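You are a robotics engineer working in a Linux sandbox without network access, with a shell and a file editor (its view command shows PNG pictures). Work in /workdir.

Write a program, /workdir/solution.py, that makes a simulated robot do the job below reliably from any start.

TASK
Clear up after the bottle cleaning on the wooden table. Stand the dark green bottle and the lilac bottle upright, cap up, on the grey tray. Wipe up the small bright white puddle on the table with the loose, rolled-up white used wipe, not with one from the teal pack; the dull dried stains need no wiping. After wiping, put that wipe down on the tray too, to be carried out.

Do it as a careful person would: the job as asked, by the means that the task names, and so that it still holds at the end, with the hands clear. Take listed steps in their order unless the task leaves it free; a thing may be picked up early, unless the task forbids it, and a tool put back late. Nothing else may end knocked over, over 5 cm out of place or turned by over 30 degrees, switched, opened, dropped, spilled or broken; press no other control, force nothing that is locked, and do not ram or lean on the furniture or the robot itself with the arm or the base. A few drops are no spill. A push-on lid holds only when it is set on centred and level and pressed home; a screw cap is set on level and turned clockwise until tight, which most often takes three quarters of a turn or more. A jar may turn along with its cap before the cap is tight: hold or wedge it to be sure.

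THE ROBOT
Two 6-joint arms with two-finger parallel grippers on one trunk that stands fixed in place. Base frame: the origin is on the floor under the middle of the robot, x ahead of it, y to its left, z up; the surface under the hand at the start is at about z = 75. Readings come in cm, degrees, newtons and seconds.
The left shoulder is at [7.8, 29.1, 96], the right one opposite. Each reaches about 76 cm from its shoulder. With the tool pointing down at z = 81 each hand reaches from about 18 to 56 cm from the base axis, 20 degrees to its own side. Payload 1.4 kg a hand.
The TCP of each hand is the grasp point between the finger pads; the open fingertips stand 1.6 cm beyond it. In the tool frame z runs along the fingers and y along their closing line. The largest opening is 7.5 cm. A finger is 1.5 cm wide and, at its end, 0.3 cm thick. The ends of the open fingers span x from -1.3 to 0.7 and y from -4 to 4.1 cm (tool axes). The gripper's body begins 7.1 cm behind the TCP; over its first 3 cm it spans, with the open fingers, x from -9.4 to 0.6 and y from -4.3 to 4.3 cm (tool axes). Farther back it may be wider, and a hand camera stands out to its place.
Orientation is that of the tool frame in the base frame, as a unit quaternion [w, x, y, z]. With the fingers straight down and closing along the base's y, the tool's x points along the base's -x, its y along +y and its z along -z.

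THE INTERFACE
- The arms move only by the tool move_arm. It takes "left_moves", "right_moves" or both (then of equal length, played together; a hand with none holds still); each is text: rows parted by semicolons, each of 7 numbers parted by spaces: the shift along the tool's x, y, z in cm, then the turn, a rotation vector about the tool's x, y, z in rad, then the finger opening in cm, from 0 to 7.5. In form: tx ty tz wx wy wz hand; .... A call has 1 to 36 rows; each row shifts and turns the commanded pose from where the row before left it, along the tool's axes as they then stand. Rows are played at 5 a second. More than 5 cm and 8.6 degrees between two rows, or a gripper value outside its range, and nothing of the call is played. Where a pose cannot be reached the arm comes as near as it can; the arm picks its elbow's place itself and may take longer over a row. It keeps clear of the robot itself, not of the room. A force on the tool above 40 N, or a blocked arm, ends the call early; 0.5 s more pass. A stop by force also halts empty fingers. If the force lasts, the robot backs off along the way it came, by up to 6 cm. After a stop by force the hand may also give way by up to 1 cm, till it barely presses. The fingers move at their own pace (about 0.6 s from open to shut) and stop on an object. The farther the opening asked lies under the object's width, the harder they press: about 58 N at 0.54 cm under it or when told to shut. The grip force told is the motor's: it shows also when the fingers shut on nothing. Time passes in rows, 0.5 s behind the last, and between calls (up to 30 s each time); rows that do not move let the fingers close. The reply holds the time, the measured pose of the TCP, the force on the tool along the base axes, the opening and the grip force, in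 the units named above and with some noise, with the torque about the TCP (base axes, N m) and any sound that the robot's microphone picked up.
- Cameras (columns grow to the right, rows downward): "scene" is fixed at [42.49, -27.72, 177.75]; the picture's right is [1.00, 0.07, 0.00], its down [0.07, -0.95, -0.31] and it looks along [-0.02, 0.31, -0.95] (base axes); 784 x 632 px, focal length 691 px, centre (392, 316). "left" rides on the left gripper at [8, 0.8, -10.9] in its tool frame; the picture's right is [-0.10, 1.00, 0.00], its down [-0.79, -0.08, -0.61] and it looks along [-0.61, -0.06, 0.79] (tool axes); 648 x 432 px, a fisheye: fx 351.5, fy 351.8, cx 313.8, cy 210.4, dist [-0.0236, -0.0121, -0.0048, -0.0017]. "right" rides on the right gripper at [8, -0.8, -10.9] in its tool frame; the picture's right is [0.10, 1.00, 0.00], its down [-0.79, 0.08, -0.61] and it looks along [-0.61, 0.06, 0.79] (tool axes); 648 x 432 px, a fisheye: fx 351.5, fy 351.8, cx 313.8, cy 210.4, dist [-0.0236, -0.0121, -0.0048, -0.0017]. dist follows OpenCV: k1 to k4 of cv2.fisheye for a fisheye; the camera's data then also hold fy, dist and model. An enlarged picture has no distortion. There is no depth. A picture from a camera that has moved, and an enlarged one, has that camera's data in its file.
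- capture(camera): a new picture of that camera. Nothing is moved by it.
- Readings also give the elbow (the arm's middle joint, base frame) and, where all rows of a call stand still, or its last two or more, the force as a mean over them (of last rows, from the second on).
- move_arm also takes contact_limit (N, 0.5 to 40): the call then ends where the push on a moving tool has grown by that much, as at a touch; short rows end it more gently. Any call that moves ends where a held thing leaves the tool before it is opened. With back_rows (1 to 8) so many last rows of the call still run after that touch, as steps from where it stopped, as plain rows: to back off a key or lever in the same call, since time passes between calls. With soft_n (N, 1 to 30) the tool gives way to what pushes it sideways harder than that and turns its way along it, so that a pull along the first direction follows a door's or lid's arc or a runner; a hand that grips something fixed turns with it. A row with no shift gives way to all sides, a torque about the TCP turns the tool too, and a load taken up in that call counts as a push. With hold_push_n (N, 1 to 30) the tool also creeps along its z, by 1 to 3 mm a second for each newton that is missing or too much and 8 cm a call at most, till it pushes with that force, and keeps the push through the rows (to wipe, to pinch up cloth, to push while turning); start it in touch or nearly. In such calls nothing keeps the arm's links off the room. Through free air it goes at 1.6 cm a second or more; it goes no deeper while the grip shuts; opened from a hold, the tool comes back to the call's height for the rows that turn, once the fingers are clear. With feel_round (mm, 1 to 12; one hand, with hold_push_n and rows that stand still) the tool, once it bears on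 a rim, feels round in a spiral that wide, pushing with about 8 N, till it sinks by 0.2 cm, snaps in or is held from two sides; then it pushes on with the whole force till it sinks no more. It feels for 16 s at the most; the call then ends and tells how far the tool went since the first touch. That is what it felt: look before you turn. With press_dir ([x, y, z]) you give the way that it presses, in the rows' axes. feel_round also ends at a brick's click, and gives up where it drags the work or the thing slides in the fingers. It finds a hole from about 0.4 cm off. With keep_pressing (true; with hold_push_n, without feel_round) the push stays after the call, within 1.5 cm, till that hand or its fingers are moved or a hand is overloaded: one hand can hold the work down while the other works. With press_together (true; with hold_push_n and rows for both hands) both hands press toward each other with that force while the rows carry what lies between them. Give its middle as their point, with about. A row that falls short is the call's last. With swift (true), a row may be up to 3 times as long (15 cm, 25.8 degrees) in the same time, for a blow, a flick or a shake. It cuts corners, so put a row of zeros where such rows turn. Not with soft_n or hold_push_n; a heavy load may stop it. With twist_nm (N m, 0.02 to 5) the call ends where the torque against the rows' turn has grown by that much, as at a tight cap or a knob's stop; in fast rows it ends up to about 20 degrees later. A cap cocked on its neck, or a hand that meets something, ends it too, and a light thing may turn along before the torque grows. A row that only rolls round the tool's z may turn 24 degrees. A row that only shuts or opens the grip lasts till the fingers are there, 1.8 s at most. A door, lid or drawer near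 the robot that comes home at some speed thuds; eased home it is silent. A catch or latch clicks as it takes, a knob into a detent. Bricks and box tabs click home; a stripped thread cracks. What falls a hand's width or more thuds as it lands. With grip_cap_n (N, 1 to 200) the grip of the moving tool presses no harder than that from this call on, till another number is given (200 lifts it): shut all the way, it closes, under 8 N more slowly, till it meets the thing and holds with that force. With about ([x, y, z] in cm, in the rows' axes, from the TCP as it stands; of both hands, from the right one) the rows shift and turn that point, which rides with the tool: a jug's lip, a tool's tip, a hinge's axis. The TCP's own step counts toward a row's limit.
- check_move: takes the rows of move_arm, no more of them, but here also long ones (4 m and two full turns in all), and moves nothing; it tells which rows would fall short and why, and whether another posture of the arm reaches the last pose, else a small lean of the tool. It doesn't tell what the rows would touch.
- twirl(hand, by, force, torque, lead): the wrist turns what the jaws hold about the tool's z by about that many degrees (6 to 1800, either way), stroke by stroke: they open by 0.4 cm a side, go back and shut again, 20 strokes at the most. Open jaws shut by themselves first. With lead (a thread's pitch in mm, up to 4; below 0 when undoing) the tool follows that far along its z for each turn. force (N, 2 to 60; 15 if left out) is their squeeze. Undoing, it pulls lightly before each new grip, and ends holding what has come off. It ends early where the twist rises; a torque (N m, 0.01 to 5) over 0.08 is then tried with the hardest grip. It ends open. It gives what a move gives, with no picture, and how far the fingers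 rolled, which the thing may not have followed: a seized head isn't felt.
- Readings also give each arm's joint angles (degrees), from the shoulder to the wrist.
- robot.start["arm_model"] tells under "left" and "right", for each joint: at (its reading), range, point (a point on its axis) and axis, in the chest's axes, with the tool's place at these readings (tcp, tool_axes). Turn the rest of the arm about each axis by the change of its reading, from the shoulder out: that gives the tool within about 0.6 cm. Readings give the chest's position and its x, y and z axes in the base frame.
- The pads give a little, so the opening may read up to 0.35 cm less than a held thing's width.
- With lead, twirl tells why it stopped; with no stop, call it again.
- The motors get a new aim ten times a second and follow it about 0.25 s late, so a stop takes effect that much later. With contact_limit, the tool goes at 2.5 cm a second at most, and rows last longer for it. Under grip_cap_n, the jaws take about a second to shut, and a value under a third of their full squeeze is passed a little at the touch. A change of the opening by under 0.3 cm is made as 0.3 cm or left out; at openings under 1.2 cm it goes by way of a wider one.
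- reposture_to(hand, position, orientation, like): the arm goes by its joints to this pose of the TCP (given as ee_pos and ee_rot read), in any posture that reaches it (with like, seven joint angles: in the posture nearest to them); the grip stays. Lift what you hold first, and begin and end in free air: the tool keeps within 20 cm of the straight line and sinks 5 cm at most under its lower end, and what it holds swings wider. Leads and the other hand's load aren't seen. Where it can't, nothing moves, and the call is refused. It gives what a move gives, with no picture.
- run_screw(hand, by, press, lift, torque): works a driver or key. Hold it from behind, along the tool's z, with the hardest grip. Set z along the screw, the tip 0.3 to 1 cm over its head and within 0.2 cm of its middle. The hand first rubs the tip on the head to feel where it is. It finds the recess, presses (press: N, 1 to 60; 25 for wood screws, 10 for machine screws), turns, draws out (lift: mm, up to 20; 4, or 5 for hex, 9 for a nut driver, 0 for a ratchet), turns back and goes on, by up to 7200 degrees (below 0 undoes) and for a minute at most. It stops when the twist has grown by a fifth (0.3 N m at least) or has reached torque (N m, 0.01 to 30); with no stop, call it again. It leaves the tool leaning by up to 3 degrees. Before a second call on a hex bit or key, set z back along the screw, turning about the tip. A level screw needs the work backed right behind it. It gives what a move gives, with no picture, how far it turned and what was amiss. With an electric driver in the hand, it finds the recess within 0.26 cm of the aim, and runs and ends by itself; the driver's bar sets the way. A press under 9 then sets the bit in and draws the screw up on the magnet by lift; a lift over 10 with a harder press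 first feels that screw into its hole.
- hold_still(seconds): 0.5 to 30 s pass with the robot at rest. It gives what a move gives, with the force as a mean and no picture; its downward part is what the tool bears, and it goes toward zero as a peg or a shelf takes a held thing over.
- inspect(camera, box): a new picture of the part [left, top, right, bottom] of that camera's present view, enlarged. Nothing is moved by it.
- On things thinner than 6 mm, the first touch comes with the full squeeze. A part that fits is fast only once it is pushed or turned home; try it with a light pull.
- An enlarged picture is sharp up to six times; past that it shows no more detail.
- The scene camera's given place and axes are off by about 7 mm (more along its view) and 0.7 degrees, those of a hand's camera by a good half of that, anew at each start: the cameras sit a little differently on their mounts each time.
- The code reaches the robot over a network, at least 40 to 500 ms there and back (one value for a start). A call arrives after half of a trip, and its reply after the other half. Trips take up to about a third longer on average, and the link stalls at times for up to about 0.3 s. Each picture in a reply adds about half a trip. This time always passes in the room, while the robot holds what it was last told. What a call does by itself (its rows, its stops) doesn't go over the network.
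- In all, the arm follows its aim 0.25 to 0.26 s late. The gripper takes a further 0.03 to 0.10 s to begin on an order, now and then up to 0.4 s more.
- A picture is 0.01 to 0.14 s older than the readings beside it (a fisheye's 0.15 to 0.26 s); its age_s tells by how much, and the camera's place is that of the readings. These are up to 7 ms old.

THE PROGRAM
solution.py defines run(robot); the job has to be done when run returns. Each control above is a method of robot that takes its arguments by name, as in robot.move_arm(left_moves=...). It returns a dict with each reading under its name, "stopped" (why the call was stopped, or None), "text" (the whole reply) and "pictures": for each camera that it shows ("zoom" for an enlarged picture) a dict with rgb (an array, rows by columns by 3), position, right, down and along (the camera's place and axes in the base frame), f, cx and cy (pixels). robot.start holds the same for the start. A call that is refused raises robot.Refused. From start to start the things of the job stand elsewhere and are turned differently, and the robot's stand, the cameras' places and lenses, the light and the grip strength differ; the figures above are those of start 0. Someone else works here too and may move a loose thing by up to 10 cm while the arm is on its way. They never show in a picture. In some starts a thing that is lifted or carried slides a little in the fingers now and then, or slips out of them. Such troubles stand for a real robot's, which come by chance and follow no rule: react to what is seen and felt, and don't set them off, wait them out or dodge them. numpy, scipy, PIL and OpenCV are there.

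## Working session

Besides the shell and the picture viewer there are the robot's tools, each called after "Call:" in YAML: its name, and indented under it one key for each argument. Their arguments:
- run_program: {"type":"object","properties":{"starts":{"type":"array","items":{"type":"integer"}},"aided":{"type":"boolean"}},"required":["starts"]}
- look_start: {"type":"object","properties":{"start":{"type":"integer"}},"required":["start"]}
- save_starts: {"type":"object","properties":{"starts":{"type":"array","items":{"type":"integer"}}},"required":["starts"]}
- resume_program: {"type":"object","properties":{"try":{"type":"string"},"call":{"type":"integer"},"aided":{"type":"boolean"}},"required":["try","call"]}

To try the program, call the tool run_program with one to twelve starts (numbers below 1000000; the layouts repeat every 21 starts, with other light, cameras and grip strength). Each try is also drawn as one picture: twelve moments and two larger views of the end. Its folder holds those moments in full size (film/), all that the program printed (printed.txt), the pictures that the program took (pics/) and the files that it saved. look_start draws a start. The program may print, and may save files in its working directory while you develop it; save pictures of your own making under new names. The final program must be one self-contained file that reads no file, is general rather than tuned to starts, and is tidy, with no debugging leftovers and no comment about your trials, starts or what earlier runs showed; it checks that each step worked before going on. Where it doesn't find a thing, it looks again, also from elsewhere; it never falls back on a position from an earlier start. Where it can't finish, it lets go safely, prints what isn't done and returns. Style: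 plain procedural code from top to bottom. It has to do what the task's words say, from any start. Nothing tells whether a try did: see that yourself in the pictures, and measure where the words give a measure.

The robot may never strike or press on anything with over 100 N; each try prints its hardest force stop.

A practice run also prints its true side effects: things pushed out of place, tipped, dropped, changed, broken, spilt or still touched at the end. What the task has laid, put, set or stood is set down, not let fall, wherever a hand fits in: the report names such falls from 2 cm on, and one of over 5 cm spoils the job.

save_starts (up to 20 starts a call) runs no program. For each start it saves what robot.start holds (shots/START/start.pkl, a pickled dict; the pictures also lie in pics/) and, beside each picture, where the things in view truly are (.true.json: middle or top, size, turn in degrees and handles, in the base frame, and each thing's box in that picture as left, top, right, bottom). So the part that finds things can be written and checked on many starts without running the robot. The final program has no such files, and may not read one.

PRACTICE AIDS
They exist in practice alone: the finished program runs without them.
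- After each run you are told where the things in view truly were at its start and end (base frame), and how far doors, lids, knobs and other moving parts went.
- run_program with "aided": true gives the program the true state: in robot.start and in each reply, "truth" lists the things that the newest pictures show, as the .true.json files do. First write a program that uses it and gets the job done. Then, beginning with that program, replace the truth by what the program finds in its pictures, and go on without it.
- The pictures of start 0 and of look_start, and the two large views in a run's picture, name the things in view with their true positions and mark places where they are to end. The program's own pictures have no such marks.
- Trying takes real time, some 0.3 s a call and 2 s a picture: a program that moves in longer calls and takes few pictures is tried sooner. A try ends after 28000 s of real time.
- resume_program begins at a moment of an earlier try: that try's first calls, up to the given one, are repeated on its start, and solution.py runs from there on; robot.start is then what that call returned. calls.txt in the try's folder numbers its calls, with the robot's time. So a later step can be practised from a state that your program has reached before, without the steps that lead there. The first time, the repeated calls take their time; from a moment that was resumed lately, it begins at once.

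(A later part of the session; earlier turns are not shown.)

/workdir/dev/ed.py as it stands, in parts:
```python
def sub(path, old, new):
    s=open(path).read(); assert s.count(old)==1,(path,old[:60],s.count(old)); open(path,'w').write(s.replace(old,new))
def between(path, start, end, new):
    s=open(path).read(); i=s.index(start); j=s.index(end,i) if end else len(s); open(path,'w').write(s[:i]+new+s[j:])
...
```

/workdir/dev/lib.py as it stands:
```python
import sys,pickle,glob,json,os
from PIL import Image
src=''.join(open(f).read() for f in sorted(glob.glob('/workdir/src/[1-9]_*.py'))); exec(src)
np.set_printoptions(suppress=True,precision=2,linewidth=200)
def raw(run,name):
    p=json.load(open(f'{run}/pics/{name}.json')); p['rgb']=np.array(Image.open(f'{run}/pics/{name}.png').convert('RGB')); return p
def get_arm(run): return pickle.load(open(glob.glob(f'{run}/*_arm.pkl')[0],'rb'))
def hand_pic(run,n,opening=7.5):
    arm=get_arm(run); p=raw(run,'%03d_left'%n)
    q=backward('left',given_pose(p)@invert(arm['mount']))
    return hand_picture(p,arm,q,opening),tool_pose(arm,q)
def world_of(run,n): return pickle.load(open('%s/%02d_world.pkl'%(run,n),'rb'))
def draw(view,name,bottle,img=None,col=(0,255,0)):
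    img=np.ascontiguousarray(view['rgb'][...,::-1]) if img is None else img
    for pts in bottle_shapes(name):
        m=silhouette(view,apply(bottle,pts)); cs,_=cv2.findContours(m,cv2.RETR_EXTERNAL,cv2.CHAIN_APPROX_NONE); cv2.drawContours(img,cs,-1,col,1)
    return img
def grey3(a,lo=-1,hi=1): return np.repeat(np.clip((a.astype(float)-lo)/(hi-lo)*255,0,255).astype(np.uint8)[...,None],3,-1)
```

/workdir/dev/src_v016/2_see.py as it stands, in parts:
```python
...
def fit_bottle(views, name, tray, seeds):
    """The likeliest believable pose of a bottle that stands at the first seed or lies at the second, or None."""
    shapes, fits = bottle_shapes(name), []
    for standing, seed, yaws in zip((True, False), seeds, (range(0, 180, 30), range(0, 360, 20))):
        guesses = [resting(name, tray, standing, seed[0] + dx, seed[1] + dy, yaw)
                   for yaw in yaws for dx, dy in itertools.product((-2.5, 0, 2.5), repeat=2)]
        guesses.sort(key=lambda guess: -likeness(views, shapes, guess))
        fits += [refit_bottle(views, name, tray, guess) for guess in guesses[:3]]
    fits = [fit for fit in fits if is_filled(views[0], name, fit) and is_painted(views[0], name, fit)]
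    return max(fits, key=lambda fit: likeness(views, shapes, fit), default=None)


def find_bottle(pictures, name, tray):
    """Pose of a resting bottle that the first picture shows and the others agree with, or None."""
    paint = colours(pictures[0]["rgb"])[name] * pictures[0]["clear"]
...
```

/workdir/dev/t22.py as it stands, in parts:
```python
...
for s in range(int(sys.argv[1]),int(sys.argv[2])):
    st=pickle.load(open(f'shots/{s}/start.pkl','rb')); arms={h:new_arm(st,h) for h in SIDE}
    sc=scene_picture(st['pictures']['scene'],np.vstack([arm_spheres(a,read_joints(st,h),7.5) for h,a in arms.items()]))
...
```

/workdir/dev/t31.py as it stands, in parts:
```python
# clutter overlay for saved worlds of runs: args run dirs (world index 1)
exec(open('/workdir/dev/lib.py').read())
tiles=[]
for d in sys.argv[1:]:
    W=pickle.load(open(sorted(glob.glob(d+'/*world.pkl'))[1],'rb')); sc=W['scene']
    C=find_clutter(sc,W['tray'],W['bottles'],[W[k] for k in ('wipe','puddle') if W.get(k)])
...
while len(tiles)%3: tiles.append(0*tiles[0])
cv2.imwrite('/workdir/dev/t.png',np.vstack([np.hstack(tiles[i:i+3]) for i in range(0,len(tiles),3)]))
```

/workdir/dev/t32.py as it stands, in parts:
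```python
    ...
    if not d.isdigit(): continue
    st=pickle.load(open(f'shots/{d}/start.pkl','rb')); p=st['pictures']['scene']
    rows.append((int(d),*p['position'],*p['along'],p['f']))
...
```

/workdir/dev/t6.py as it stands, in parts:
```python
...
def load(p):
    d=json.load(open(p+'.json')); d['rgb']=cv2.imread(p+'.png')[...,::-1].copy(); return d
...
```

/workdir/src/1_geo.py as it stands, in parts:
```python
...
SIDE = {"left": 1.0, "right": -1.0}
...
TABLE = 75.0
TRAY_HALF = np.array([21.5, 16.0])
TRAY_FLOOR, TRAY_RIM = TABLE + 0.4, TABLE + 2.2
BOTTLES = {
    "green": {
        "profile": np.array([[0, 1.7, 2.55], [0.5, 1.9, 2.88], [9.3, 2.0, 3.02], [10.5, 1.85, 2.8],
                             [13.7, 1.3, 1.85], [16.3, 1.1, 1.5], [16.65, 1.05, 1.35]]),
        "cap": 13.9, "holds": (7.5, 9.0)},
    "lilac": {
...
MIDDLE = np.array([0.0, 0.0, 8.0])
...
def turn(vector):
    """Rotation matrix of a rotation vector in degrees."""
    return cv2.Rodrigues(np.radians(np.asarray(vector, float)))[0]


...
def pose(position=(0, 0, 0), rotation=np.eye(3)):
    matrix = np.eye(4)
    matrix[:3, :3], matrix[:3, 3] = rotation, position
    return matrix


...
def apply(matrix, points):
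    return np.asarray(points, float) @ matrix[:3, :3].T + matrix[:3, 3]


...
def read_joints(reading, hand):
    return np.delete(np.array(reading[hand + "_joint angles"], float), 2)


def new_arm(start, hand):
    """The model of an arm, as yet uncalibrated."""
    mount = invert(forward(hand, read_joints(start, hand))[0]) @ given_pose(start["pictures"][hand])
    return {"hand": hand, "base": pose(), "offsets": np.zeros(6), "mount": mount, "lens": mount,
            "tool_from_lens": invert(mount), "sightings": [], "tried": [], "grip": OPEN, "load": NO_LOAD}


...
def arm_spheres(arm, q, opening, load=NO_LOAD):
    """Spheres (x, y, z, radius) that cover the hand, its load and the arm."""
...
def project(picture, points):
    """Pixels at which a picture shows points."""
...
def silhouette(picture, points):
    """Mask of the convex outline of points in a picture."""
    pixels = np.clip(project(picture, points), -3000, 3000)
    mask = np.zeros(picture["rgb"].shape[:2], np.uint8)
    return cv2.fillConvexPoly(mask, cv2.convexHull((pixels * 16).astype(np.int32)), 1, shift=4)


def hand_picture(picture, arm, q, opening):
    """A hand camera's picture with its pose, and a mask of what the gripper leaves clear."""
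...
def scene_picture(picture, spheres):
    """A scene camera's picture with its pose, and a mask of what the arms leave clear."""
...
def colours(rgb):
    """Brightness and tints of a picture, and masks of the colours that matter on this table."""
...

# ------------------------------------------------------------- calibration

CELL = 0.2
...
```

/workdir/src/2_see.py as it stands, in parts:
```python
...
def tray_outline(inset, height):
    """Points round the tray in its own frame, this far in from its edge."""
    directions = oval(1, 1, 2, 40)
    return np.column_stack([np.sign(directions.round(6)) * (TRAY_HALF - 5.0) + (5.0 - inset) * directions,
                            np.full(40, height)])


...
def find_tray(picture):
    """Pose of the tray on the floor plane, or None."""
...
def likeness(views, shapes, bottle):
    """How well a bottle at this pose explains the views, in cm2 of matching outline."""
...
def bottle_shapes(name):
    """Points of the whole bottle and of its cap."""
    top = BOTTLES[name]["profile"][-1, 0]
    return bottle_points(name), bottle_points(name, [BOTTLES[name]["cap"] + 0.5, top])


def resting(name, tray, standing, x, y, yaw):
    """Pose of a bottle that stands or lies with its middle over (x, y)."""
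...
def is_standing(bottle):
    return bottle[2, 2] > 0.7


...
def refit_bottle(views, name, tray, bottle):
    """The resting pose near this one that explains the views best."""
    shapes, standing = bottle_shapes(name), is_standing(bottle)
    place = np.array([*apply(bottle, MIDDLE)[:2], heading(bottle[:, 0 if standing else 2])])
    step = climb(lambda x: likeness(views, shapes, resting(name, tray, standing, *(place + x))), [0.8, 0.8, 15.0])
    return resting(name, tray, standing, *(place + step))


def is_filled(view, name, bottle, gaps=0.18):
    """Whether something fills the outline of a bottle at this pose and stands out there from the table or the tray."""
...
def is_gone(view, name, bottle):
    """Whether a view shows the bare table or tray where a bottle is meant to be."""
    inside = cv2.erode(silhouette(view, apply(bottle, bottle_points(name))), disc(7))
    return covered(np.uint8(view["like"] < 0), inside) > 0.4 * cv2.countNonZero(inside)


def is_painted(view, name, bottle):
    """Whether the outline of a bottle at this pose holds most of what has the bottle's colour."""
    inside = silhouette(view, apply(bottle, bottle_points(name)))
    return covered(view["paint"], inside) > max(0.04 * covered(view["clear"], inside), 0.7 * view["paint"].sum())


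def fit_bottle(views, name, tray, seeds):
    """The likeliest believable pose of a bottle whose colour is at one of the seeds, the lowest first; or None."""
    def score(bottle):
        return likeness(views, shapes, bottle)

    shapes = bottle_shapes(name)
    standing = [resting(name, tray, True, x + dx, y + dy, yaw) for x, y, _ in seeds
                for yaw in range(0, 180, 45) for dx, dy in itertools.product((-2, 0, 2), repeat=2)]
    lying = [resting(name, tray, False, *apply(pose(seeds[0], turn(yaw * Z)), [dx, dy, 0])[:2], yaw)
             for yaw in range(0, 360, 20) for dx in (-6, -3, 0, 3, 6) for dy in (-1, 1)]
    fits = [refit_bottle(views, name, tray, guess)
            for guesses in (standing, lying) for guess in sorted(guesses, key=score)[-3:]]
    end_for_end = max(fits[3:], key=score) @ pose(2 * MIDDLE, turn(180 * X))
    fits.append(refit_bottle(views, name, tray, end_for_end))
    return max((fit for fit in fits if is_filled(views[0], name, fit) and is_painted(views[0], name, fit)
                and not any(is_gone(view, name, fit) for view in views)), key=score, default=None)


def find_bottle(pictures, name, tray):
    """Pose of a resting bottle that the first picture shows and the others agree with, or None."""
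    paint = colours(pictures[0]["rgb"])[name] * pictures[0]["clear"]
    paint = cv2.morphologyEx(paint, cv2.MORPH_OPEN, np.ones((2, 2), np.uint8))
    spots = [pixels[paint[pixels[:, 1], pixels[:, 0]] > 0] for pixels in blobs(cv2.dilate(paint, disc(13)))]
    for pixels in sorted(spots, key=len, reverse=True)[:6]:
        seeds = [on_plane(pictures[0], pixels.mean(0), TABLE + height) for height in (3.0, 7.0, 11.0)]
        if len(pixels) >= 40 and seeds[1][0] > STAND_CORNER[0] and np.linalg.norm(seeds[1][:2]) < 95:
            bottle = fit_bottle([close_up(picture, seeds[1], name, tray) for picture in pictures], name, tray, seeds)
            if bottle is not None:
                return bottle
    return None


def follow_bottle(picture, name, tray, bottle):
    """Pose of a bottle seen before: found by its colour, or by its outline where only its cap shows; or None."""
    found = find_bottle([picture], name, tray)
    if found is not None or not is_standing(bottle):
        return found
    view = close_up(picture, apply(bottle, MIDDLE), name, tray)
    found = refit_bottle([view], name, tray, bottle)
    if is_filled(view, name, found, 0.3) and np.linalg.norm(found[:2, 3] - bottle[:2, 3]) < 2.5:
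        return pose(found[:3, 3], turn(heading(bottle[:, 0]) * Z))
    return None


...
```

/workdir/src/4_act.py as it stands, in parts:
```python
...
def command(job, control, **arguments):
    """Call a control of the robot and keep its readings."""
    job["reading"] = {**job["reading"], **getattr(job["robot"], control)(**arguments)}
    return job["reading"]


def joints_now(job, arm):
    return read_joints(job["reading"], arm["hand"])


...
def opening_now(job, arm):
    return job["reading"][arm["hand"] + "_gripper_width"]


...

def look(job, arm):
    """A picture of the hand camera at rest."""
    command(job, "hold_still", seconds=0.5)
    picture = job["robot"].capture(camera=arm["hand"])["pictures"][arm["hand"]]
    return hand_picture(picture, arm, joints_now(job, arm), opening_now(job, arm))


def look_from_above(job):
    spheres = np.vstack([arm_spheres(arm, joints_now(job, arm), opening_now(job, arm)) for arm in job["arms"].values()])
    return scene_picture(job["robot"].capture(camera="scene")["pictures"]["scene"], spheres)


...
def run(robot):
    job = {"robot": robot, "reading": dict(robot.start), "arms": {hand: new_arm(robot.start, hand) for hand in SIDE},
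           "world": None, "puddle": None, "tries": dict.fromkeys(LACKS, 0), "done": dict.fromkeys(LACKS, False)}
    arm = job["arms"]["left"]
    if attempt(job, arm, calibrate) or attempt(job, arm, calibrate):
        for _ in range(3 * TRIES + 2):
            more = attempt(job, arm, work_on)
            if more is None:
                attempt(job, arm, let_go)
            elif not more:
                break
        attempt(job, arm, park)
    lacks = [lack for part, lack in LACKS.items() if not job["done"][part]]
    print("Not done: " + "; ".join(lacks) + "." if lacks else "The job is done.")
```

```bash
cd /workdir && cat > dev/t33.py <<'EOF'
exec(open('/workdir/dev/lib.py').read())
tiles=[]
for s in map(int,sys.argv[1:]):
    st=pickle.load(open(f'shots/{s}/start.pkl','rb')); arms={h:new_arm(st,h) for h in SIDE}
    sc=scene_picture(st['pictures']['scene'],np.vstack([arm_spheres(a,read_joints(st,h),7.5) for h,a in arms.items()]))
    img=np.ascontiguousarray(sc['rgb'][...,::-1]); tray=find_tray(sc)
    cs,_=cv2.findContours(1-sc['clear'],cv2.RETR_EXTERNAL,cv2.CHAIN_APPROX_NONE); cv2.drawContours(img,cs,-1,(255,128,0),1)
    if tray is not None: cv2.polylines(img,[project(sc,apply(tray,tray_outline(0,TRAY_RIM))).astype(np.int32)],True,(0,255,255))
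    for name in BOTTLES:
        b=find_bottle([sc],name,tray if tray is not None else pose([40,-20,0]))
        if b is not None: draw(sc,name,b,img)
    cv2.putText(img,str(s),(3,22),0,0.8,(255,255,0),2); tiles.append(cv2.resize(img,(660,532)))
while len(tiles)%3: tiles.append(0*tiles[0])
cv2.imwrite('/workdir/dev/t.png',np.vstack([np.hstack(tiles[i:i+3]) for i in range(0,len(tiles),3)]))
EOF
python dev/t33.py 205 235 253 259 262 279
```

```text
(no output)
```

View /workdir/dev/t.png

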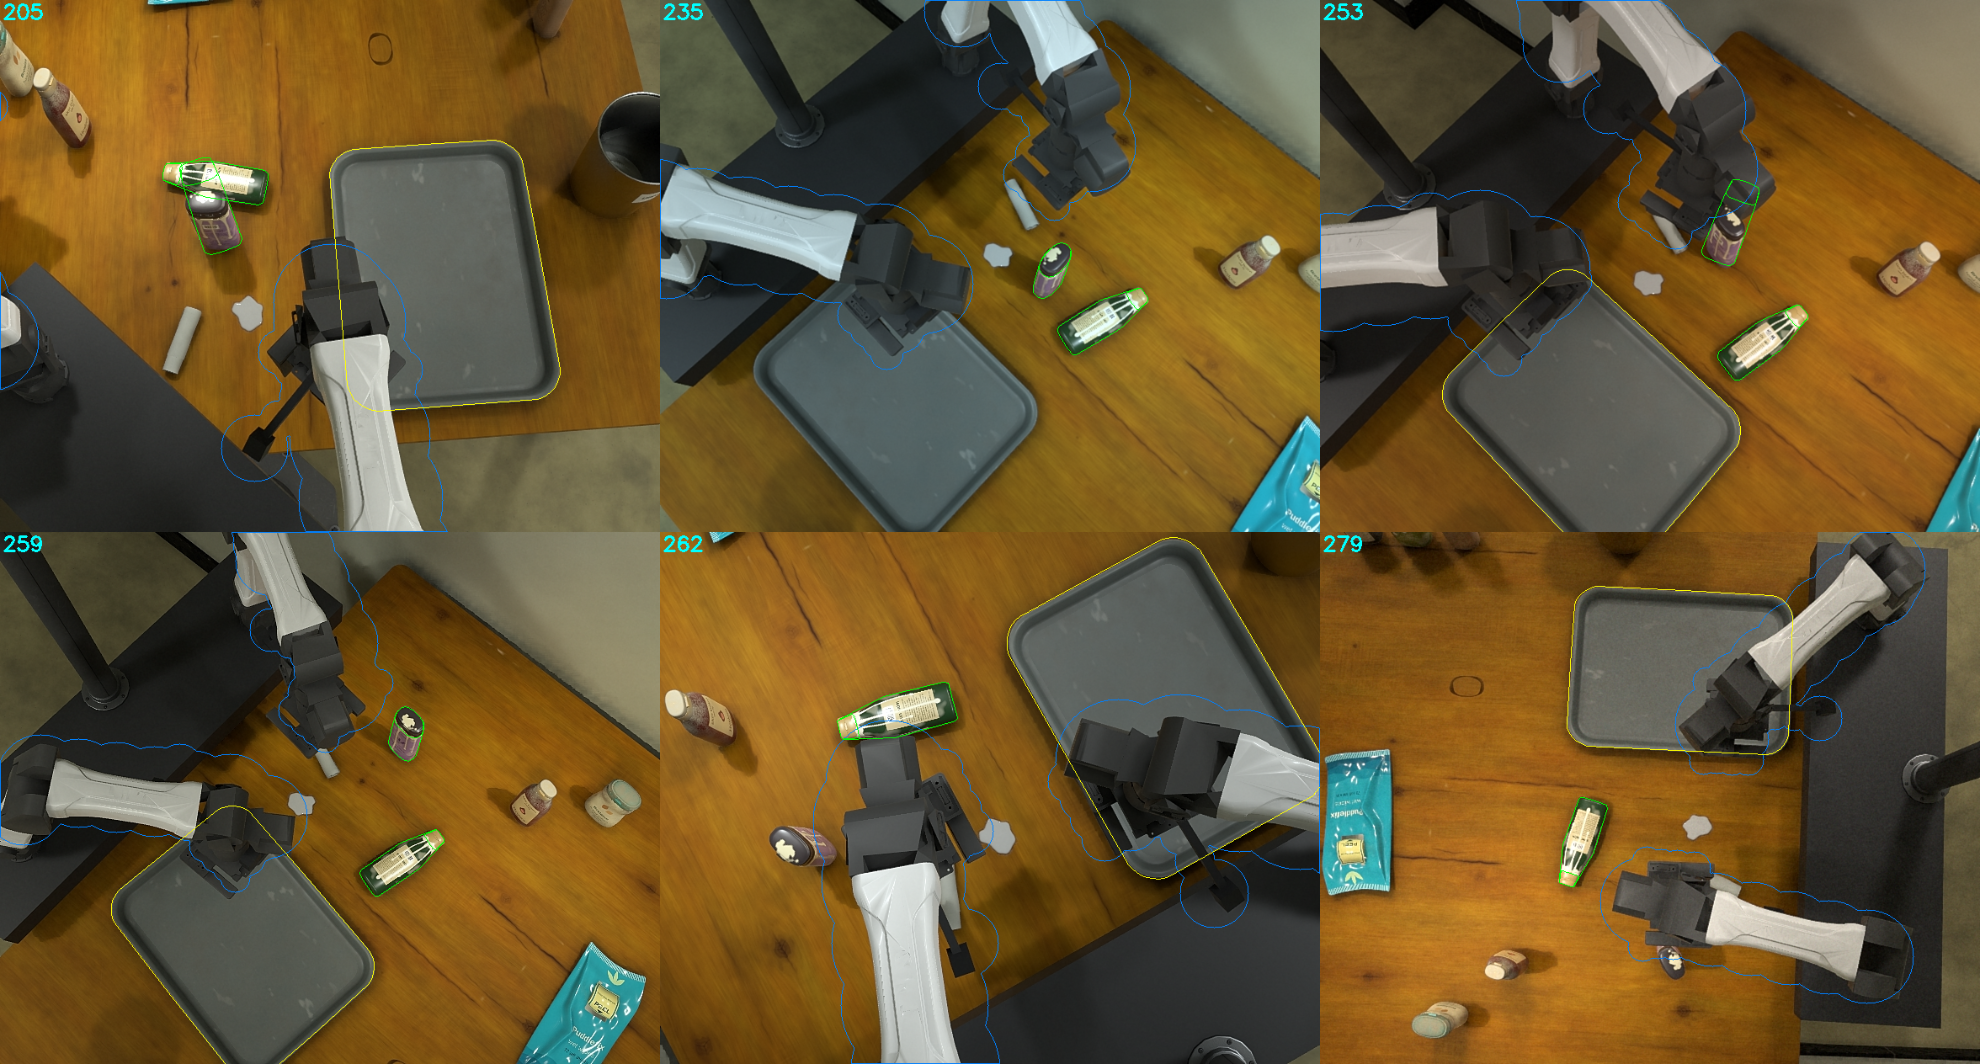

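```bash
cd /workdir && cat > dev/t34.py <<'EOF'
# colour statistics: wood and tray tints per camera
exec(open('/workdir/dev/lib.py').read())
rows={c:[] for c in ('scene','left')}
for d in sorted([int(d) for d in os.listdir('shots') if d.isdigit()]):
    st=pickle.load(open(f'shots/{d}/start.pkl','rb')); arms={h:new_arm(st,h) for h in SIDE}
    T={}
    for c in ('left','right','scene'): T.update({t['name']:t for t in json.load(open(f'shots/{d}/pics/000_{c}.true.json'))['things']})
    t=T['bottle tray']; tray=pose([*t['centre'][:2],0],turn(t['yaw']*Z))
    for c in rows:
        if c=='scene': p=scene_picture(st['pictures']['scene'],np.vstack([arm_spheres(a,read_joints(st,h),7.5) for h,a in arms.items()]))
        else: p=hand_picture(st['pictures']['left'],arms['left'],read_joints(st,'left'),7.5)
        m=colours(p['rgb']); w=m['wood']
        inside=(silhouette(p,apply(tray,tray_outline(6,TRAY_FLOOR)))*p['clear'])>0
        f=lambda k,mk: np.median(m[k][mk]) if mk.sum()>300 else np.nan
        rows[c].append((d,f('redness',w),f('blueness',w),f('bright',w),f('redness',inside),f('blueness',inside),f('bright',inside),m['grey'][inside].mean() if inside.sum()>300 else np.nan))
for c,r in rows.items():
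    r=np.array(r); ok=~np.isnan(r[:,4]); print(c,ok.sum())
    print(np.nanpercentile(r[:,1:],[0,2,10,50,90,98,100],axis=0))
    a=np.polyfit(r[ok,1],r[ok,4],1); print('fit tray red on wood red',a,np.std(r[ok,4]),np.std(r[ok,4]-np.polyval(a,r[ok,1])), np.std(r[ok,4]-r[ok,1]))
    A=np.column_stack([r[ok,1],r[ok,2],np.log(r[ok,3]),np.ones(ok.sum())]); 
    for k in (4,5):
        x=np.linalg.lstsq(A,r[ok,k],rcond=None)[0]; print(k,x,np.std(r[ok,k]),np.std(r[ok,k]-A@x))
    print(r[ok][np.argsort(r[ok,7])[:8]])
    pickle.dump(r,open(f'/tmp/col_{c}.pkl','wb'))
EOF
python dev/t34.py
```

```text
scene 200
[[  0.28  -1.61  99.69  -0.15  -0.12  67.35   0.  ]
 [  0.36  -1.53 110.87  -0.08  -0.11  77.17   0.98]
 [  0.39  -1.36 123.01  -0.05  -0.09  85.37   1.  ]
 [  0.42  -1.29 135.55  -0.02  -0.07  95.41   1.  ]
 [  0.44  -1.2  148.43   0.01  -0.04 105.51   1.  ]
 [  0.46  -1.15 158.73   0.02  -0.01 115.06   1.  ]
 [  0.47  -1.11 173.03   0.03   0.01 134.25   1.  ]]
fit tray red on wood red [ 0.96 -0.42] 0.02412481359992374 0.005798882398898563 0.005902440694472705
4 [ 1.02  0.06  0.01 -0.42] 0.02412481359992374 0.003564148900777067
5 [-0.52  0.02 -0.01  0.25] 0.021012896691784726 0.015880654369645152
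[[235.     0.28  -1.17 126.35  -0.15   0.01  98.79   0.  ]
 [ 19.     0.44  -1.27 140.75   0.02  -0.09 102.44   0.98]
 [259.     0.4   -1.3  123.07  -0.04  -0.1   87.36   0.98]
 [276.     0.42  -1.42 102.49  -0.03  -0.08  70.1    0.98]
 [216.     0.4   -1.23 119.91  -0.03  -0.08  86.67   0.98]
 [ 99.     0.42  -1.35 145.96  -0.01  -0.09 102.     0.99]
 [ 69.     0.41  -1.25 123.37  -0.03  -0.06  88.92   0.99]
 [ 70.     0.39  -1.25 122.39  -0.05  -0.05  86.82   0.99]]
left 200
[[  0.3   -1.29  90.06  -0.12  -0.15  68.61   0.61]
 [  0.35  -1.28 103.68  -0.08  -0.12  79.4    0.77]
 [  0.38  -1.25 109.46  -0.04  -0.09  84.29   0.94]
 [  0.41  -1.21 121.19  -0.01  -0.07  95.21   1.  ]
 [  0.44  -1.13 137.3    0.02  -0.04 107.85   1.  ]
 [  0.49  -1.08 145.13   0.07  -0.02 116.01   1.  ]
 [  0.55  -1.06 150.25   0.13   0.01 118.27   1.  ]]
fit tray red on wood red [ 1.   -0.42] 0.030139258814365945 0.005793317681016993 0.005793487776608938
4 [ 1.01  0.04  0.02 -0.49] 0.030139258814365945 0.005118828385973153
5 [-0.47  0.05 -0.03  0.33] 0.022127526900673353 0.01594666611956268
[[ 89.     0.39  -1.06 119.67  -0.02  -0.07  99.6    0.61]
 [ 51.     0.42  -1.08 138.75   0.06  -0.15  88.85   0.7 ]
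 [  5.     0.45  -1.07 145.92   0.04  -0.08 116.32   0.72]
 [205.     0.43  -1.16 121.65   0.    -0.1   86.04   0.77]
 [ 68.     0.41  -1.19 125.99  -0.01  -0.07  94.57   0.77]
 [260.     0.44  -1.27 119.01   0.01  -0.1   88.65   0.79]
 [278.     0.4   -1.19 112.9   -0.03  -0.06  89.49   0.84]
 [281.     0.49  -1.28 107.19   0.07  -0.11  80.69   0.86]]
```

```bash
cd /workdir && grep -n "colours(" src/*.py; grep -n "\"grey\"\|\"wood\"\|redness\|blueness\|\"bright\"" src/2_see.py src/4_act.py; ls runs | awk -F_ '{print $1}' | uniq -c
```

```text
src/1_geo.py:287:def colours(rgb):
src/1_geo.py:311:    wood = cv2.erode(colours(picture["rgb"])["wood"].astype(np.uint8), np.ones((5, 5), np.uint8))
src/2_see.py:69:    masks = colours(picture["rgb"])
src/2_see.py:139:    masks = colours(view["rgb"])
src/2_see.py:240:    paint = colours(pictures[0]["rgb"])[name] * pictures[0]["clear"]
src/2_see.py:336:    masks, level = colours(picture["rgb"]), shifted_grid(height)
src/2_see.py:357:    shade = np.log(sample(picture, colours(picture["rgb"])["bright"], level) + 5)
src/2_see.py:405:    masks = colours(picture["rgb"])
src/2_see.py:70:    grey = masks["grey"] & (masks["bright"] < 1.15 * np.median(masks["bright"][masks["wood"]]))
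src/2_see.py:71:    return (grey.astype(np.float32) - 2 * masks["wood"]) * picture["clear"]
src/2_see.py:117:    grey = over & masks["grey"]
src/2_see.py:120:    usual = {key: np.median(masks[key][grey]) for key in ("bright", "redness", "blueness")}
src/2_see.py:121:    return (over & (np.abs(masks["redness"] - usual["redness"]) < 0.09)
src/2_see.py:122:            & (np.abs(masks["blueness"] - usual["blueness"] + 0.04) < 0.14)
src/2_see.py:123:            & (masks["bright"] > 0.45 * usual["bright"]) & (masks["bright"] < 1.45 * usual["bright"]))
src/2_see.py:142:    bare = cv2.morphologyEx(np.uint8(masks["wood"] | bare_tray(view, tray, masks)), cv2.MORPH_OPEN, disc(7))
src/2_see.py:340:                         for mask in (1, masks["grey"], masks["wood"]))
src/2_see.py:357:    shade = np.log(sample(picture, colours(picture["rgb"])["bright"], level) + 5)
src/2_see.py:406:    taken = (~(masks["wood"] | bare_tray(picture, tray, masks))).astype(np.uint8)
src/2_see.py:409:    table = cv2.fillConvexPoly(np.zeros_like(taken), cv2.convexHull(blobs(masks["wood"])[0]), 1)
      1 003
      1 004
      4 005
      1 006
      1 007
      1 008
      1 009
      1 010
      1 011
      1 012
      4 013
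      8 014
     12 015
     12 016
     10 020
     12 021
     12 022
     12 023
```

```bash
cd /workdir && cat dev/ed.py && cat > /tmp/e.py <<'EOF'
import sys; sys.path.insert(0,'/workdir/dev')
from ed import *
sub(G,'''TRAY_HALF = np.array''','''WOOD_REDNESS = 0.415
TRAY_HALF = np.array''')
sub(G,'''# ------------------------------------------------------------- calibration
''','''def cast_gains(picture):
    """Gains for red, green and blue that take out a camera's colour cast, judged by the tint of the wood."""
    masks = colours(picture["rgb"])
    cast = np.median(masks["redness"][masks["wood"]]) - WOOD_REDNESS if masks["wood"].mean() > 0.05 else 0.0
    return np.exp([-cast, 0.0, cast / 2])


def balanced(picture, gains):
    return dict(picture, rgb=np.clip(picture["rgb"] * gains + 0.5, 0, 255).astype(np.uint8))


# ------------------------------------------------------------- calibration
''')
sub(A,'''def look(job, arm):
    """A picture of the hand camera at rest."""
    command(job, "hold_still", seconds=0.5)
    picture = job["robot"].capture(camera=arm["hand"])["pictures"][arm["hand"]]
    return hand_picture(picture, arm, joints_now(job, arm), opening_now(job, arm))
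''','''def capture(job, camera):
    return balanced(job["robot"].capture(camera=camera)["pictures"][camera], job["gains"][camera])


def look(job, arm):
    """A picture of the hand camera at rest."""
    command(job, "hold_still", seconds=0.5)
    return hand_picture(capture(job, arm["hand"]), arm, joints_now(job, arm), opening_now(job, arm))
''')
sub(A,'''scene_picture(job["robot"].capture(camera="scene")["pictures"]["scene"], spheres)''','''scene_picture(capture(job, "scene"), spheres)''')
sub(A,'''           "world": None, "puddle"''','''           "gains": {camera: cast_gains(picture) for camera, picture in robot.start["pictures"].items()},
           "world": None, "puddle"''')
EOF
python /tmp/e.py && cat >> dev/lib.py <<'EOF'
def shot(s):
    st=pickle.load(open(f'/workdir/shots/{s}/start.pkl','rb')); arms={h:new_arm(st,h) for h in SIDE}
    p=st['pictures']['scene']; p=balanced(p,cast_gains(p))
    return scene_picture(p,np.vstack([arm_spheres(a,read_joints(st,h),7.5) for h,a in arms.items()])),st,arms
def truth(s):
    T={}
    for c in ('left','right','scene'): T.update({t['name']:t for t in json.load(open(f'/workdir/shots/{s}/pics/000_{c}.true.json'))['things']})
    return T
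SHOTS=sorted([int(d) for d in os.listdir('/workdir/shots') if d.isdigit()])
EOF
cat > dev/t35.py <<'EOF'
# how close are the best standing and the best lying fit?
exec(open('/workdir/dev/lib.py').read())
LOG=[]
def fit_bottle(views, name, tray, seeds):
    def score(bottle):
        return likeness(views, shapes, bottle)
    shapes = bottle_shapes(name)
    standing = [resting(name, tray, True, x + dx, y + dy, yaw) for x, y, _ in seeds
                for yaw in range(0, 180, 45) for dx, dy in itertools.product((-2, 0, 2), repeat=2)]
    lying = [resting(name, tray, False, *apply(pose(seeds[0], turn(yaw * Z)), [dx, dy, 0])[:2], yaw)
             for yaw in range(0, 360, 20) for dx in (-6, -3, 0, 3, 6) for dy in (-1, 1)]
    fits = [refit_bottle(views, name, tray, guess)
            for guesses in (standing, lying) for guess in sorted(guesses, key=score)[-3:]]
    end_for_end = max(fits[3:], key=score) @ pose(2 * MIDDLE, turn(180 * X))
    fits.append(refit_bottle(views, name, tray, end_for_end))
    good=[fit for fit in fits if is_filled(views[0], name, fit) and is_painted(views[0], name, fit)
                and not any(is_gone(view, name, fit) for view in views)]
    LOG[:]=[max([score(f) for f in good if is_standing(f)==k],default=np.nan) for k in (True,False)]+[max(score(f) for f in fits if is_standing(f)==k) for k in (True,False)]
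    return max(good,key=score,default=None)
if __name__=='__main__':
  for s in SHOTS[int(sys.argv[1])::2]:
    sc,st,arms=shot(s); tray=find_tray(sc)
    if tray is None: print(s,'no tray'); continue
    for name in BOTTLES:
        b=find_bottle([sc],name,tray)
        if b is not None and (not np.isnan(LOG[:2]).any() or is_standing(b)!=(name=='lilac')): print(s,name,np.array(LOG),'WRONG' if is_standing(b)!=(name=='lilac') else '')
EOF
(python dev/t35.py 0 > /tmp/a0.txt & python dev/t35.py 1 > /tmp/a1.txt; wait); cat /tmp/a0.txt /tmp/a1.txt | sort -n
```

```text
def sub(path, old, new):
    s=open(path).read(); assert s.count(old)==1,(path,old[:60],s.count(old)); open(path,'w').write(s.replace(old,new))
def between(path, start, end, new):
    s=open(path).read(); i=s.index(start); j=s.index(end,i) if end else len(s); open(path,'w').write(s[:i]+new+s[j:])
G,S,P,A='src/1_geo.py','src/2_see.py','src/3_plan.py','src/4_act.py'
0 green [19.53 31.57 19.53 31.57] 
1 lilac [18.29 14.64 18.29 14.64] 
2 lilac [21.17 16.13 21.17 16.13] 
9 lilac [35.46 24.5  35.46 24.5 ] 
10 lilac [25.07 15.3  25.07 15.3 ] 
12 lilac [27.04 17.77 27.04 17.77] 
13 lilac [30.12 21.39 30.12 21.39] 
22 lilac [16.77 14.97 16.77 14.97] 
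26 lilac [29.67 21.64 29.67 21.64] 
31 lilac [28.43 19.32 28.43 19.32] 
33 lilac [12.89  9.2  12.89  9.2 ] 
43 lilac [16.16 14.28 16.16 14.28] 
44 lilac [28.26 24.81 28.26 24.81] 
47 green [20.79 32.55 20.79 32.55] 
47 lilac [31.75 24.52 31.75 24.52] 
50 lilac [47.99 31.16 47.99 31.16] 
52 lilac [27.5 19.3 27.5 19.3] 
54 lilac [28.87 21.04 28.87 21.04] 
57 lilac [28.18 19.56 28.18 19.56] 
61 lilac [14.38 13.23 14.38 13.23] 
63 lilac [15.75  9.12 15.75  9.12] 
64 lilac [13.35 10.36 13.35 10.36] 
66 lilac [15.15 10.94 15.15 10.94] 
68 lilac [14.35 10.74 14.35 10.74] 
70 lilac [23.26 21.62 23.26 21.62] 
74 lilac [25.82 16.79 25.82 17.22] 
78 lilac [30.05 24.41 30.05 24.41] 
83 lilac [27.54 20.59 27.54 20.59] 
87 green [19.52 30.99 19.52 30.99] 
94 lilac [30.56 26.38 30.56 26.38] 
201 lilac [27.84 19.31 27.84 19.31] 
204 lilac [30.32 23.32 30.32 23.32] 
205 lilac [23.37 29.44 23.37 29.44] WRONG
207 lilac [32.14 24.01 32.14 24.01] 
208 lilac [26.92 16.93 26.92 16.93] 
211 lilac [22.9  22.34 22.9  22.34] 
212 lilac [14.72 12.55 14.72 12.55] 
215 lilac [29.74 23.71 29.74 23.71] 
225 lilac [26.59 19.88 26.59 19.88] 
229 lilac [21.15 17.76 21.15 17.76] 
230 lilac [17.94 15.48 17.94 15.48] 
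232 lilac [39.15 33.51 39.15 33.51] 
236 lilac [38.57 24.67 38.57 24.67] 
238 lilac [19.17 14.35 19.17 14.35] 
241 lilac [30.41 23.57 30.41 23.57] 
249 green [20.47 31.23 20.47 31.23] 
249 lilac [29.31 22.24 29.31 22.24] 
251 lilac [17.35 16.08 17.35 16.08] 
253 lilac [21.23 22.05 21.23 22.05] WRONG
254 lilac [33.59 28.11 33.59 28.11] 
257 lilac [27.37 18.67 27.37 18.67] 
262 green [13.4  27.34 13.4  27.34] 
275 lilac [27.34 26.39 27.34 26.39] 
276 lilac [19.97 15.01 19.97 15.03] 
278 lilac [21.95 17.58 21.95 17.58] 
280 lilac [50.18 25.72 50.18 25.72] 
282 lilac [16.7  12.36 16.7  14.73] 
284 lilac [19.92 15.2  19.92 15.2 ] 
286 lilac [12.08  9.61 12.08  9.61] 
291 lilac [32.15 27.01 32.15 27.01] 
293 lilac [30.49 23.   30.49 23.  ] 
```

```bash
cd /workdir && cat > dev/t36.py <<'EOF'
# standing/lying ambiguity in the parked scene pictures of runs
s_=open('/workdir/dev/t35.py').read(); exec(s_[:s_.index("if __name__")])
n=0
for d in sorted(glob.glob('/workdir/runs/02[123]_start*')+glob.glob('/workdir/runs/016_start*'))[int(sys.argv[1])::2]:
    fs=sorted(glob.glob(d+'/*world.pkl'))
    for f in fs:
        W=pickle.load(open(f,'rb'))
        if not isinstance(W,dict) or 'scene' not in W: continue
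        for name in BOTTLES:
            b=find_bottle([W['scene']],name,W['tray']); n+=1
            if b is None: print(f[14:],name,'none')
            elif not np.isnan(LOG[:2]).any(): print(f[14:],name,np.array(LOG[:2]),'%.2f'%(min(LOG[:2])/max(LOG[:2])),is_standing(b))
print(n)
EOF
(python dev/t36.py 0 > /tmp/a0.txt & python dev/t36.py 1 > /tmp/a1.txt; wait); cat /tmp/a0.txt /tmp/a1.txt | sort | awk '{print}' | head -150
```

```text
016_start16/02_world.pkl lilac none
016_start16/05_world.pkl lilac none
016_start17/05_world.pkl lilac none
016_start17/08_world.pkl lilac none
016_start20/09_world.pkl green none
016_start24/05_world.pkl lilac none
016_start24/08_world.pkl lilac none
016_start25/05_world.pkl lilac none
016_start25/06_world.pkl lilac none
016_start25/09_world.pkl green none
016_start25/09_world.pkl lilac none
016_start26/02_world.pkl lilac [30.02 22.02] 0.73 True
016_start26/05_world.pkl lilac [29.99 22.  ] 0.73 True
016_start27/08_world.pkl lilac none
016_start30/02_world.pkl lilac none
021_start43/06_world.pkl green none
021_start43/10_world.pkl green none
021_start44/07_world.pkl lilac none
021_start44/11_world.pkl lilac none
021_start46/10_world.pkl lilac none
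021_start47/02_world.pkl green [21.23 33.11] 0.64 False
021_start47/02_world.pkl lilac [32.43 25.38] 0.78 True
021_start47/06_world.pkl lilac [32.48 25.38] 0.78 True
021_start47/10_world.pkl lilac none
021_start51/06_world.pkl lilac none
021_start51/10_world.pkl lilac none
021_start58/10_world.pkl lilac none
021_start72/06_world.pkl lilac none
021_start72/10_world.pkl lilac none
021_start79/06_world.pkl green [19.57 18.38] 0.94 True
022_start118/10_world.pkl lilac none
022_start118/11_world.pkl lilac none
022_start120/10_world.pkl green none
022_start120/10_world.pkl lilac none
022_start120/11_world.pkl lilac none
022_start121/11_world.pkl green none
022_start122/06_world.pkl lilac [28.73 26.79] 0.93 True
022_start122/10_world.pkl lilac [28.46 26.39] 0.93 True
022_start122/11_world.pkl lilac [28.66 26.61] 0.93 True
022_start124/06_world.pkl green none
022_start124/10_world.pkl lilac none
022_start124/11_world.pkl lilac none
022_start125/06_world.pkl lilac none
022_start125/10_world.pkl lilac none
022_start125/11_world.pkl lilac none
023_start49/10_world.pkl lilac none
023_start49/11_world.pkl lilac none
023_start49/12_world.pkl lilac none
023_start50/02_world.pkl lilac [47.57 30.99] 0.65 True
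023_start50/06_world.pkl green [33.31 24.85] 0.75 True
023_start50/06_world.pkl lilac [47.58 31.02] 0.65 True
023_start50/07_world.pkl green [33.38 24.85] 0.74 True
023_start50/07_world.pkl lilac [47.6  31.06] 0.65 True
023_start50/08_world.pkl green [33.42 24.51] 0.73 True
023_start50/08_world.pkl lilac [47.54 31.01] 0.65 True
023_start50/09_world.pkl green [33.44 24.85] 0.74 True
023_start50/09_world.pkl lilac [47.57 31.01] 0.65 True
023_start50/10_world.pkl green [33.44 24.82] 0.74 True
023_start50/10_world.pkl lilac [47.58 31.02] 0.65 True
023_start50/11_world.pkl green [33.51 24.9 ] 0.74 True
023_start50/11_world.pkl lilac [47.58 31.01] 0.65 True
023_start50/12_world.pkl green [33.54 24.98] 0.74 True
023_start50/12_world.pkl lilac [47.61 31.04] 0.65 True
023_start50/13_world.pkl green [33.37 24.85] 0.74 True
023_start50/13_world.pkl lilac [47.51 30.97] 0.65 True
023_start50/14_world.pkl green [33.33 24.78] 0.74 True
023_start50/14_world.pkl lilac [47.6  30.96] 0.65 True
023_start50/15_world.pkl green [33.56 25.  ] 0.74 True
023_start50/15_world.pkl lilac [47.54 30.97] 0.65 True
023_start50/16_world.pkl green [33.55 24.63] 0.73 True
023_start50/16_world.pkl lilac [47.61 31.04] 0.65 True
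023_start54/02_world.pkl lilac [29.23 21.3 ] 0.73 True
023_start54/06_world.pkl lilac [29.23 21.32] 0.73 True
023_start67/02_world.pkl lilac none
023_start67/07_world.pkl lilac none
190
198
```

```bash
cd /workdir && cat > /tmp/e.py <<'EOF'
import sys; sys.path.insert(0,'/workdir/dev')
from ed import *
sub(S,'''    """The likeliest believable pose of a bottle whose colour is at one of the seeds, the lowest first; or None."""
''','''    """The likeliest believable pose of a bottle whose colour is at one of the seeds, the lowest first.

    None if there is no such pose, or if a single view leaves it open whether the bottle stands or lies.
    """
''')
between(S,'''    return max((fit for fit in fits if is_filled''','''

def find_bottle''','''    fits = [fit for fit in fits if is_filled(views[0], name, fit) and is_painted(views[0], name, fit)
            and not any(is_gone(view, name, fit) for view in views)]
    best = max(fits, key=score, default=None)
    in_doubt = any(is_standing(fit) != is_standing(best) and score(fit) > 0.7 * score(best) for fit in fits)
    return None if in_doubt and len(views) == 1 else best
''')
sub(S,'''found by its colour, or by its outline where only its cap shows; or None."""''','''found by its colour, or else by its outline if it stood; or None."""''')
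EOF
python /tmp/e.py; sed -n '/^def fit_bottle/,/^def markings/p' src/2_see.py; cat dev/log.py dev/nowipe.py; cat dev/wslip.py
```

```text
def fit_bottle(views, name, tray, seeds):
    """The likeliest believable pose of a bottle whose colour is at one of the seeds, the lowest first.

    None if there is no such pose, or if a single view leaves it open whether the bottle stands or lies.
    """
    def score(bottle):
        return likeness(views, shapes, bottle)

    shapes = bottle_shapes(name)
    standing = [resting(name, tray, True, x + dx, y + dy, yaw) for x, y, _ in seeds
                for yaw in range(0, 180, 45) for dx, dy in itertools.product((-2, 0, 2), repeat=2)]
    lying = [resting(name, tray, False, *apply(pose(seeds[0], turn(yaw * Z)), [dx, dy, 0])[:2], yaw)
             for yaw in range(0, 360, 20) for dx in (-6, -3, 0, 3, 6) for dy in (-1, 1)]
    fits = [refit_bottle(views, name, tray, guess)
            for guesses in (standing, lying) for guess in sorted(guesses, key=score)[-3:]]
    end_for_end = max(fits[3:], key=score) @ pose(2 * MIDDLE, turn(180 * X))
    fits.append(refit_bottle(views, name, tray, end_for_end))
    fits = [fit for fit in fits if is_filled(views[0], name, fit) and is_painted(views[0], name, fit)
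            and not any(is_gone(view, name, fit) for view in views)]
    best = max(fits, key=score, default=None)
    in_doubt = any(is_standing(fit) != is_standing(best) and score(fit) > 0.7 * score(best) for fit in fits)
    return None if in_doubt and len(views) == 1 else best


def find_bottle(pictures, name, tray):
    """Pose of a resting bottle that the first picture shows and the others agree with, or None."""
    paint = colours(pictures[0]["rgb"])[name] * pictures[0]["clear"]
    paint = cv2.morphologyEx(paint, cv2.MORPH_OPEN, np.ones((2, 2), np.uint8))
    spots = [pixels[paint[pixels[:, 1], pixels[:, 0]] > 0] for pixels in blobs(cv2.dilate(paint, disc(13)))]
    for pixels in sorted(spots, key=len, reverse=True)[:6]:
        seeds = [on_plane(pictures[0], pixels.mean(0), TABLE + height) for height in (3.0, 7.0, 11.0)]
        if len(pixels) >= 40 and seeds[1][0] > STAND_CORNER[0] and np.linalg.norm(seeds[1][:2]) < 95:
            bottle = fit_bottle([close_up(picture, seeds[1], name, tray) for picture in pictures], name, tray, seeds)
            if bottle is not None:
                return bottle
    return None


def follow_bottle(picture, name, tray, bottle):
    """Pose of a bottle seen before: found by its colour, or else by its outline if it stood; or None."""
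    found = find_bottle([picture], name, tray)
    if found is not None or not is_standing(bottle):
        return found
    view = close_up(picture, apply(bottle, MIDDLE), name, tray)
    found = refit_bottle([view], name, tray, bottle)
    if is_filled(view, name, found, 0.3) and np.linalg.norm(found[:2, 3] - bottle[:2, 3]) < 2.5:
        return pose(found[:3, 3], turn(heading(bottle[:, 0]) * Z))
    return None


def markings(picture):


# ---- dev logging
import pickle, time, functools, traceback
np.set_printoptions(suppress=True, precision=2, linewidth=200)
LOG = open('log.txt', 'w')
DEV = {'n': 0, 'truth': {}, 'k': 0, 'depth': 0}
def log(*a): print(' ' * DEV['depth'], *a, file=LOG, flush=True)
def keep(name, v):
    DEV['k'] += 1; pickle.dump(v, open('%02d_%s.pkl' % (DEV['k'], name), 'wb'))
class Spy:
    def __init__(self, robot): self.r = robot; self.start = robot.start; self.Refused = robot.Refused
    def __getattr__(self, name):
        def call(**kw):
            DEV['n'] += 1
            r = getattr(self.r, name)(**kw)
            for t in r.get('truth') or []:
                if isinstance(t, dict): DEV['truth'][t['name']] = t
            if name == 'move_arm' and 'left_moves' in kw and 'job' in DEV:
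                T = tool_pose(DEV['job']['arms']['left'], read_joints(r, 'left'))
                log('#%d t%.0f n%d' % (DEV['n'], r['clock'], kw['left_moves'].count(';') + 1), T[:3, 3], 'F', np.array(r['left_ft_force']), 'w', r['left_gripper_width'], r['stopped'] or '')
            elif name in ('capture', 'inspect'): log('#%d' % DEV['n'], name, kw)
            return r
        return call
def brief(v):
    if isinstance(v, np.ndarray) and v.shape == (4, 4): return 'P%s z%s y%s' % (v[:3, 3], v[:3, 2], v[:3, 1])
    if isinstance(v, dict) and 'middle' in v: return '%s %.1fx%.1f yaw %.0f' % (v['middle'], v['length'], v['width'], v['yaw'])
    if isinstance(v, dict): return ''
    if isinstance(v, tuple): return ' '.join(map(brief, v))
    if isinstance(v, np.ndarray) and v.size > 8: return 'n=%d' % len(v)
    return str(v)
def traced(name):
    f = globals()[name]
    def g(*a, **k):
        if a and isinstance(a[0], dict) and 'robot' in a[0]: DEV['job'] = a[0]
        if name in STEPS: log('>', name, *[x for x in a if isinstance(x, str)])
        DEV['depth'] += 1; t = time.time()
        try: r = f(*a, **k)
        except Trouble as e:
            log('!!', name, e); raise
        finally: DEV['depth'] -= 1
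        if name not in STEPS: log('=', name, *[x for x in a if isinstance(x, str)], brief(r), '(%.1fs)' % (time.time() - t))
        if name == 'fit_held':
            B = a[3] @ invert(r); B0 = a[3] @ invert(a[4]); t = DEV['truth'].get({'green': 'dark green bottle', 'lilac': 'lilac bottle'}[a[1]])
            log('HELD', a[1], 'change', difference(B0, B), 'mid', apply(B, MIDDLE), 'tilt %.1f' % angle_between(B[:3, 2], Z), 'true', t and (t['centre'], t['tilt']))
            keep('held', (a, r, t))
        if name == 'calibrate':
            arm = a[1]; log('CAL', len(arm['sightings']), 'base', difference(pose(), arm['base']), 'off', arm['offsets'], 'lens', difference(arm['mount'], arm['lens'])); keep('arm', arm)
        if name == 'survey': keep('world', r); log('TRUE', [(k[:9], v['centre'], v.get('tilt')) for k, v in DEV['truth'].items() if k in ('dark green bottle', 'lilac bottle', 'used wet wipe')])
        return r
    globals()[name] = g
STEPS = ['calibrate', 'survey', 'pick_bottle', 'stand_bottle', 'shift_bottle', 'pick_wipe', 'rub', 'lay_wipe', 'let_go', 'touch_down', 'creep', 'release', 'travel']
for name in STEPS + ['find_tray', 'find_bottle', 'find_wipe', 'find_puddle', 'find_smears', 'fit_held', 'keep_up', 'follow_bottle', 'last_look', 'plan_bottle_move']:
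    if name in globals(): traced(name)
_run = run
def run(robot):
    _run(Spy(robot))

def use_wipe(job, arm, world):
    log('WIPE PLAN', brief(plan_wipe_grasp(arm, world)) if world['wipe'] else None)
    job['tries']['wipe'] = 99
    job['robot'].r.hold_still(seconds=0.5)
    raise SystemExit
_run2 = run
def run(robot):
    try: _run2(robot)
    except SystemExit: pass

# ---- dev: imitate the wipe slipping out once, at one of several moments
CASE = {}
_play = play
def play(job, arm, waypoints, pace, **options):
    if not CASE:
        k = int(job['robot'].start['pictures']['scene']['rgb'].sum()) % 6
        CASE.update(at=['lift', 'rub1', 'rub2', 'aside', 'carry', 'hover'][k], done=False, rubs=0); log('CASE', CASE)
    if len(arm['load']) == 5 and not CASE['done']:
        import sys as _s
        names = [_s._getframe(n).f_code.co_name for n in range(1, 7)]
        pressing = 'hold_push_n' in options
        CASE['rubs'] += pressing
        share = None
        if CASE['at'] == 'lift' and 'rub' in names and 'travel' in names: share = 0.5
        if CASE['at'] == 'rub1' and pressing: share = 0.3
        if CASE['at'] == 'rub2' and pressing and CASE['rubs'] == 3: share = 0.6
        if CASE['at'] == 'aside' and 'wipe_puddle' in names[:3] and 'travel' in names: share = 0.8
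        if CASE['at'] == 'carry' and 'lay_wipe' in names and 'travel' in names: share = 0.6
        if CASE['at'] == 'hover' and 'lay_wipe' in names and 'travel' in names: share = 0.8
        if share is not None:
            CASE['done'] = True
            qs = interpolate('left', [joints_now(job, arm), *waypoints], 1.0); n = int(share * (len(qs) - 1))
            if n: _play(job, arm, list(qs[1:n + 1]), pace, **options)
            log('SLIP at', tool_now(job, arm)[:3, 3])
            command(job, 'move_arm', left_moves='0 0 0 0 0 0 4;0 0 0 0 0 0 4;0 0 -2 0 0 0 4;0 0 -2 0 0 0 4')
            command(job, 'move_arm', left_moves='0 0 0 0 0 0 0;0 0 0 0 0 0 0')
            return _play(job, arm, [joints_now(job, arm) + 0.2], pace)
    return _play(job, arm, waypoints, pace, **options)
```

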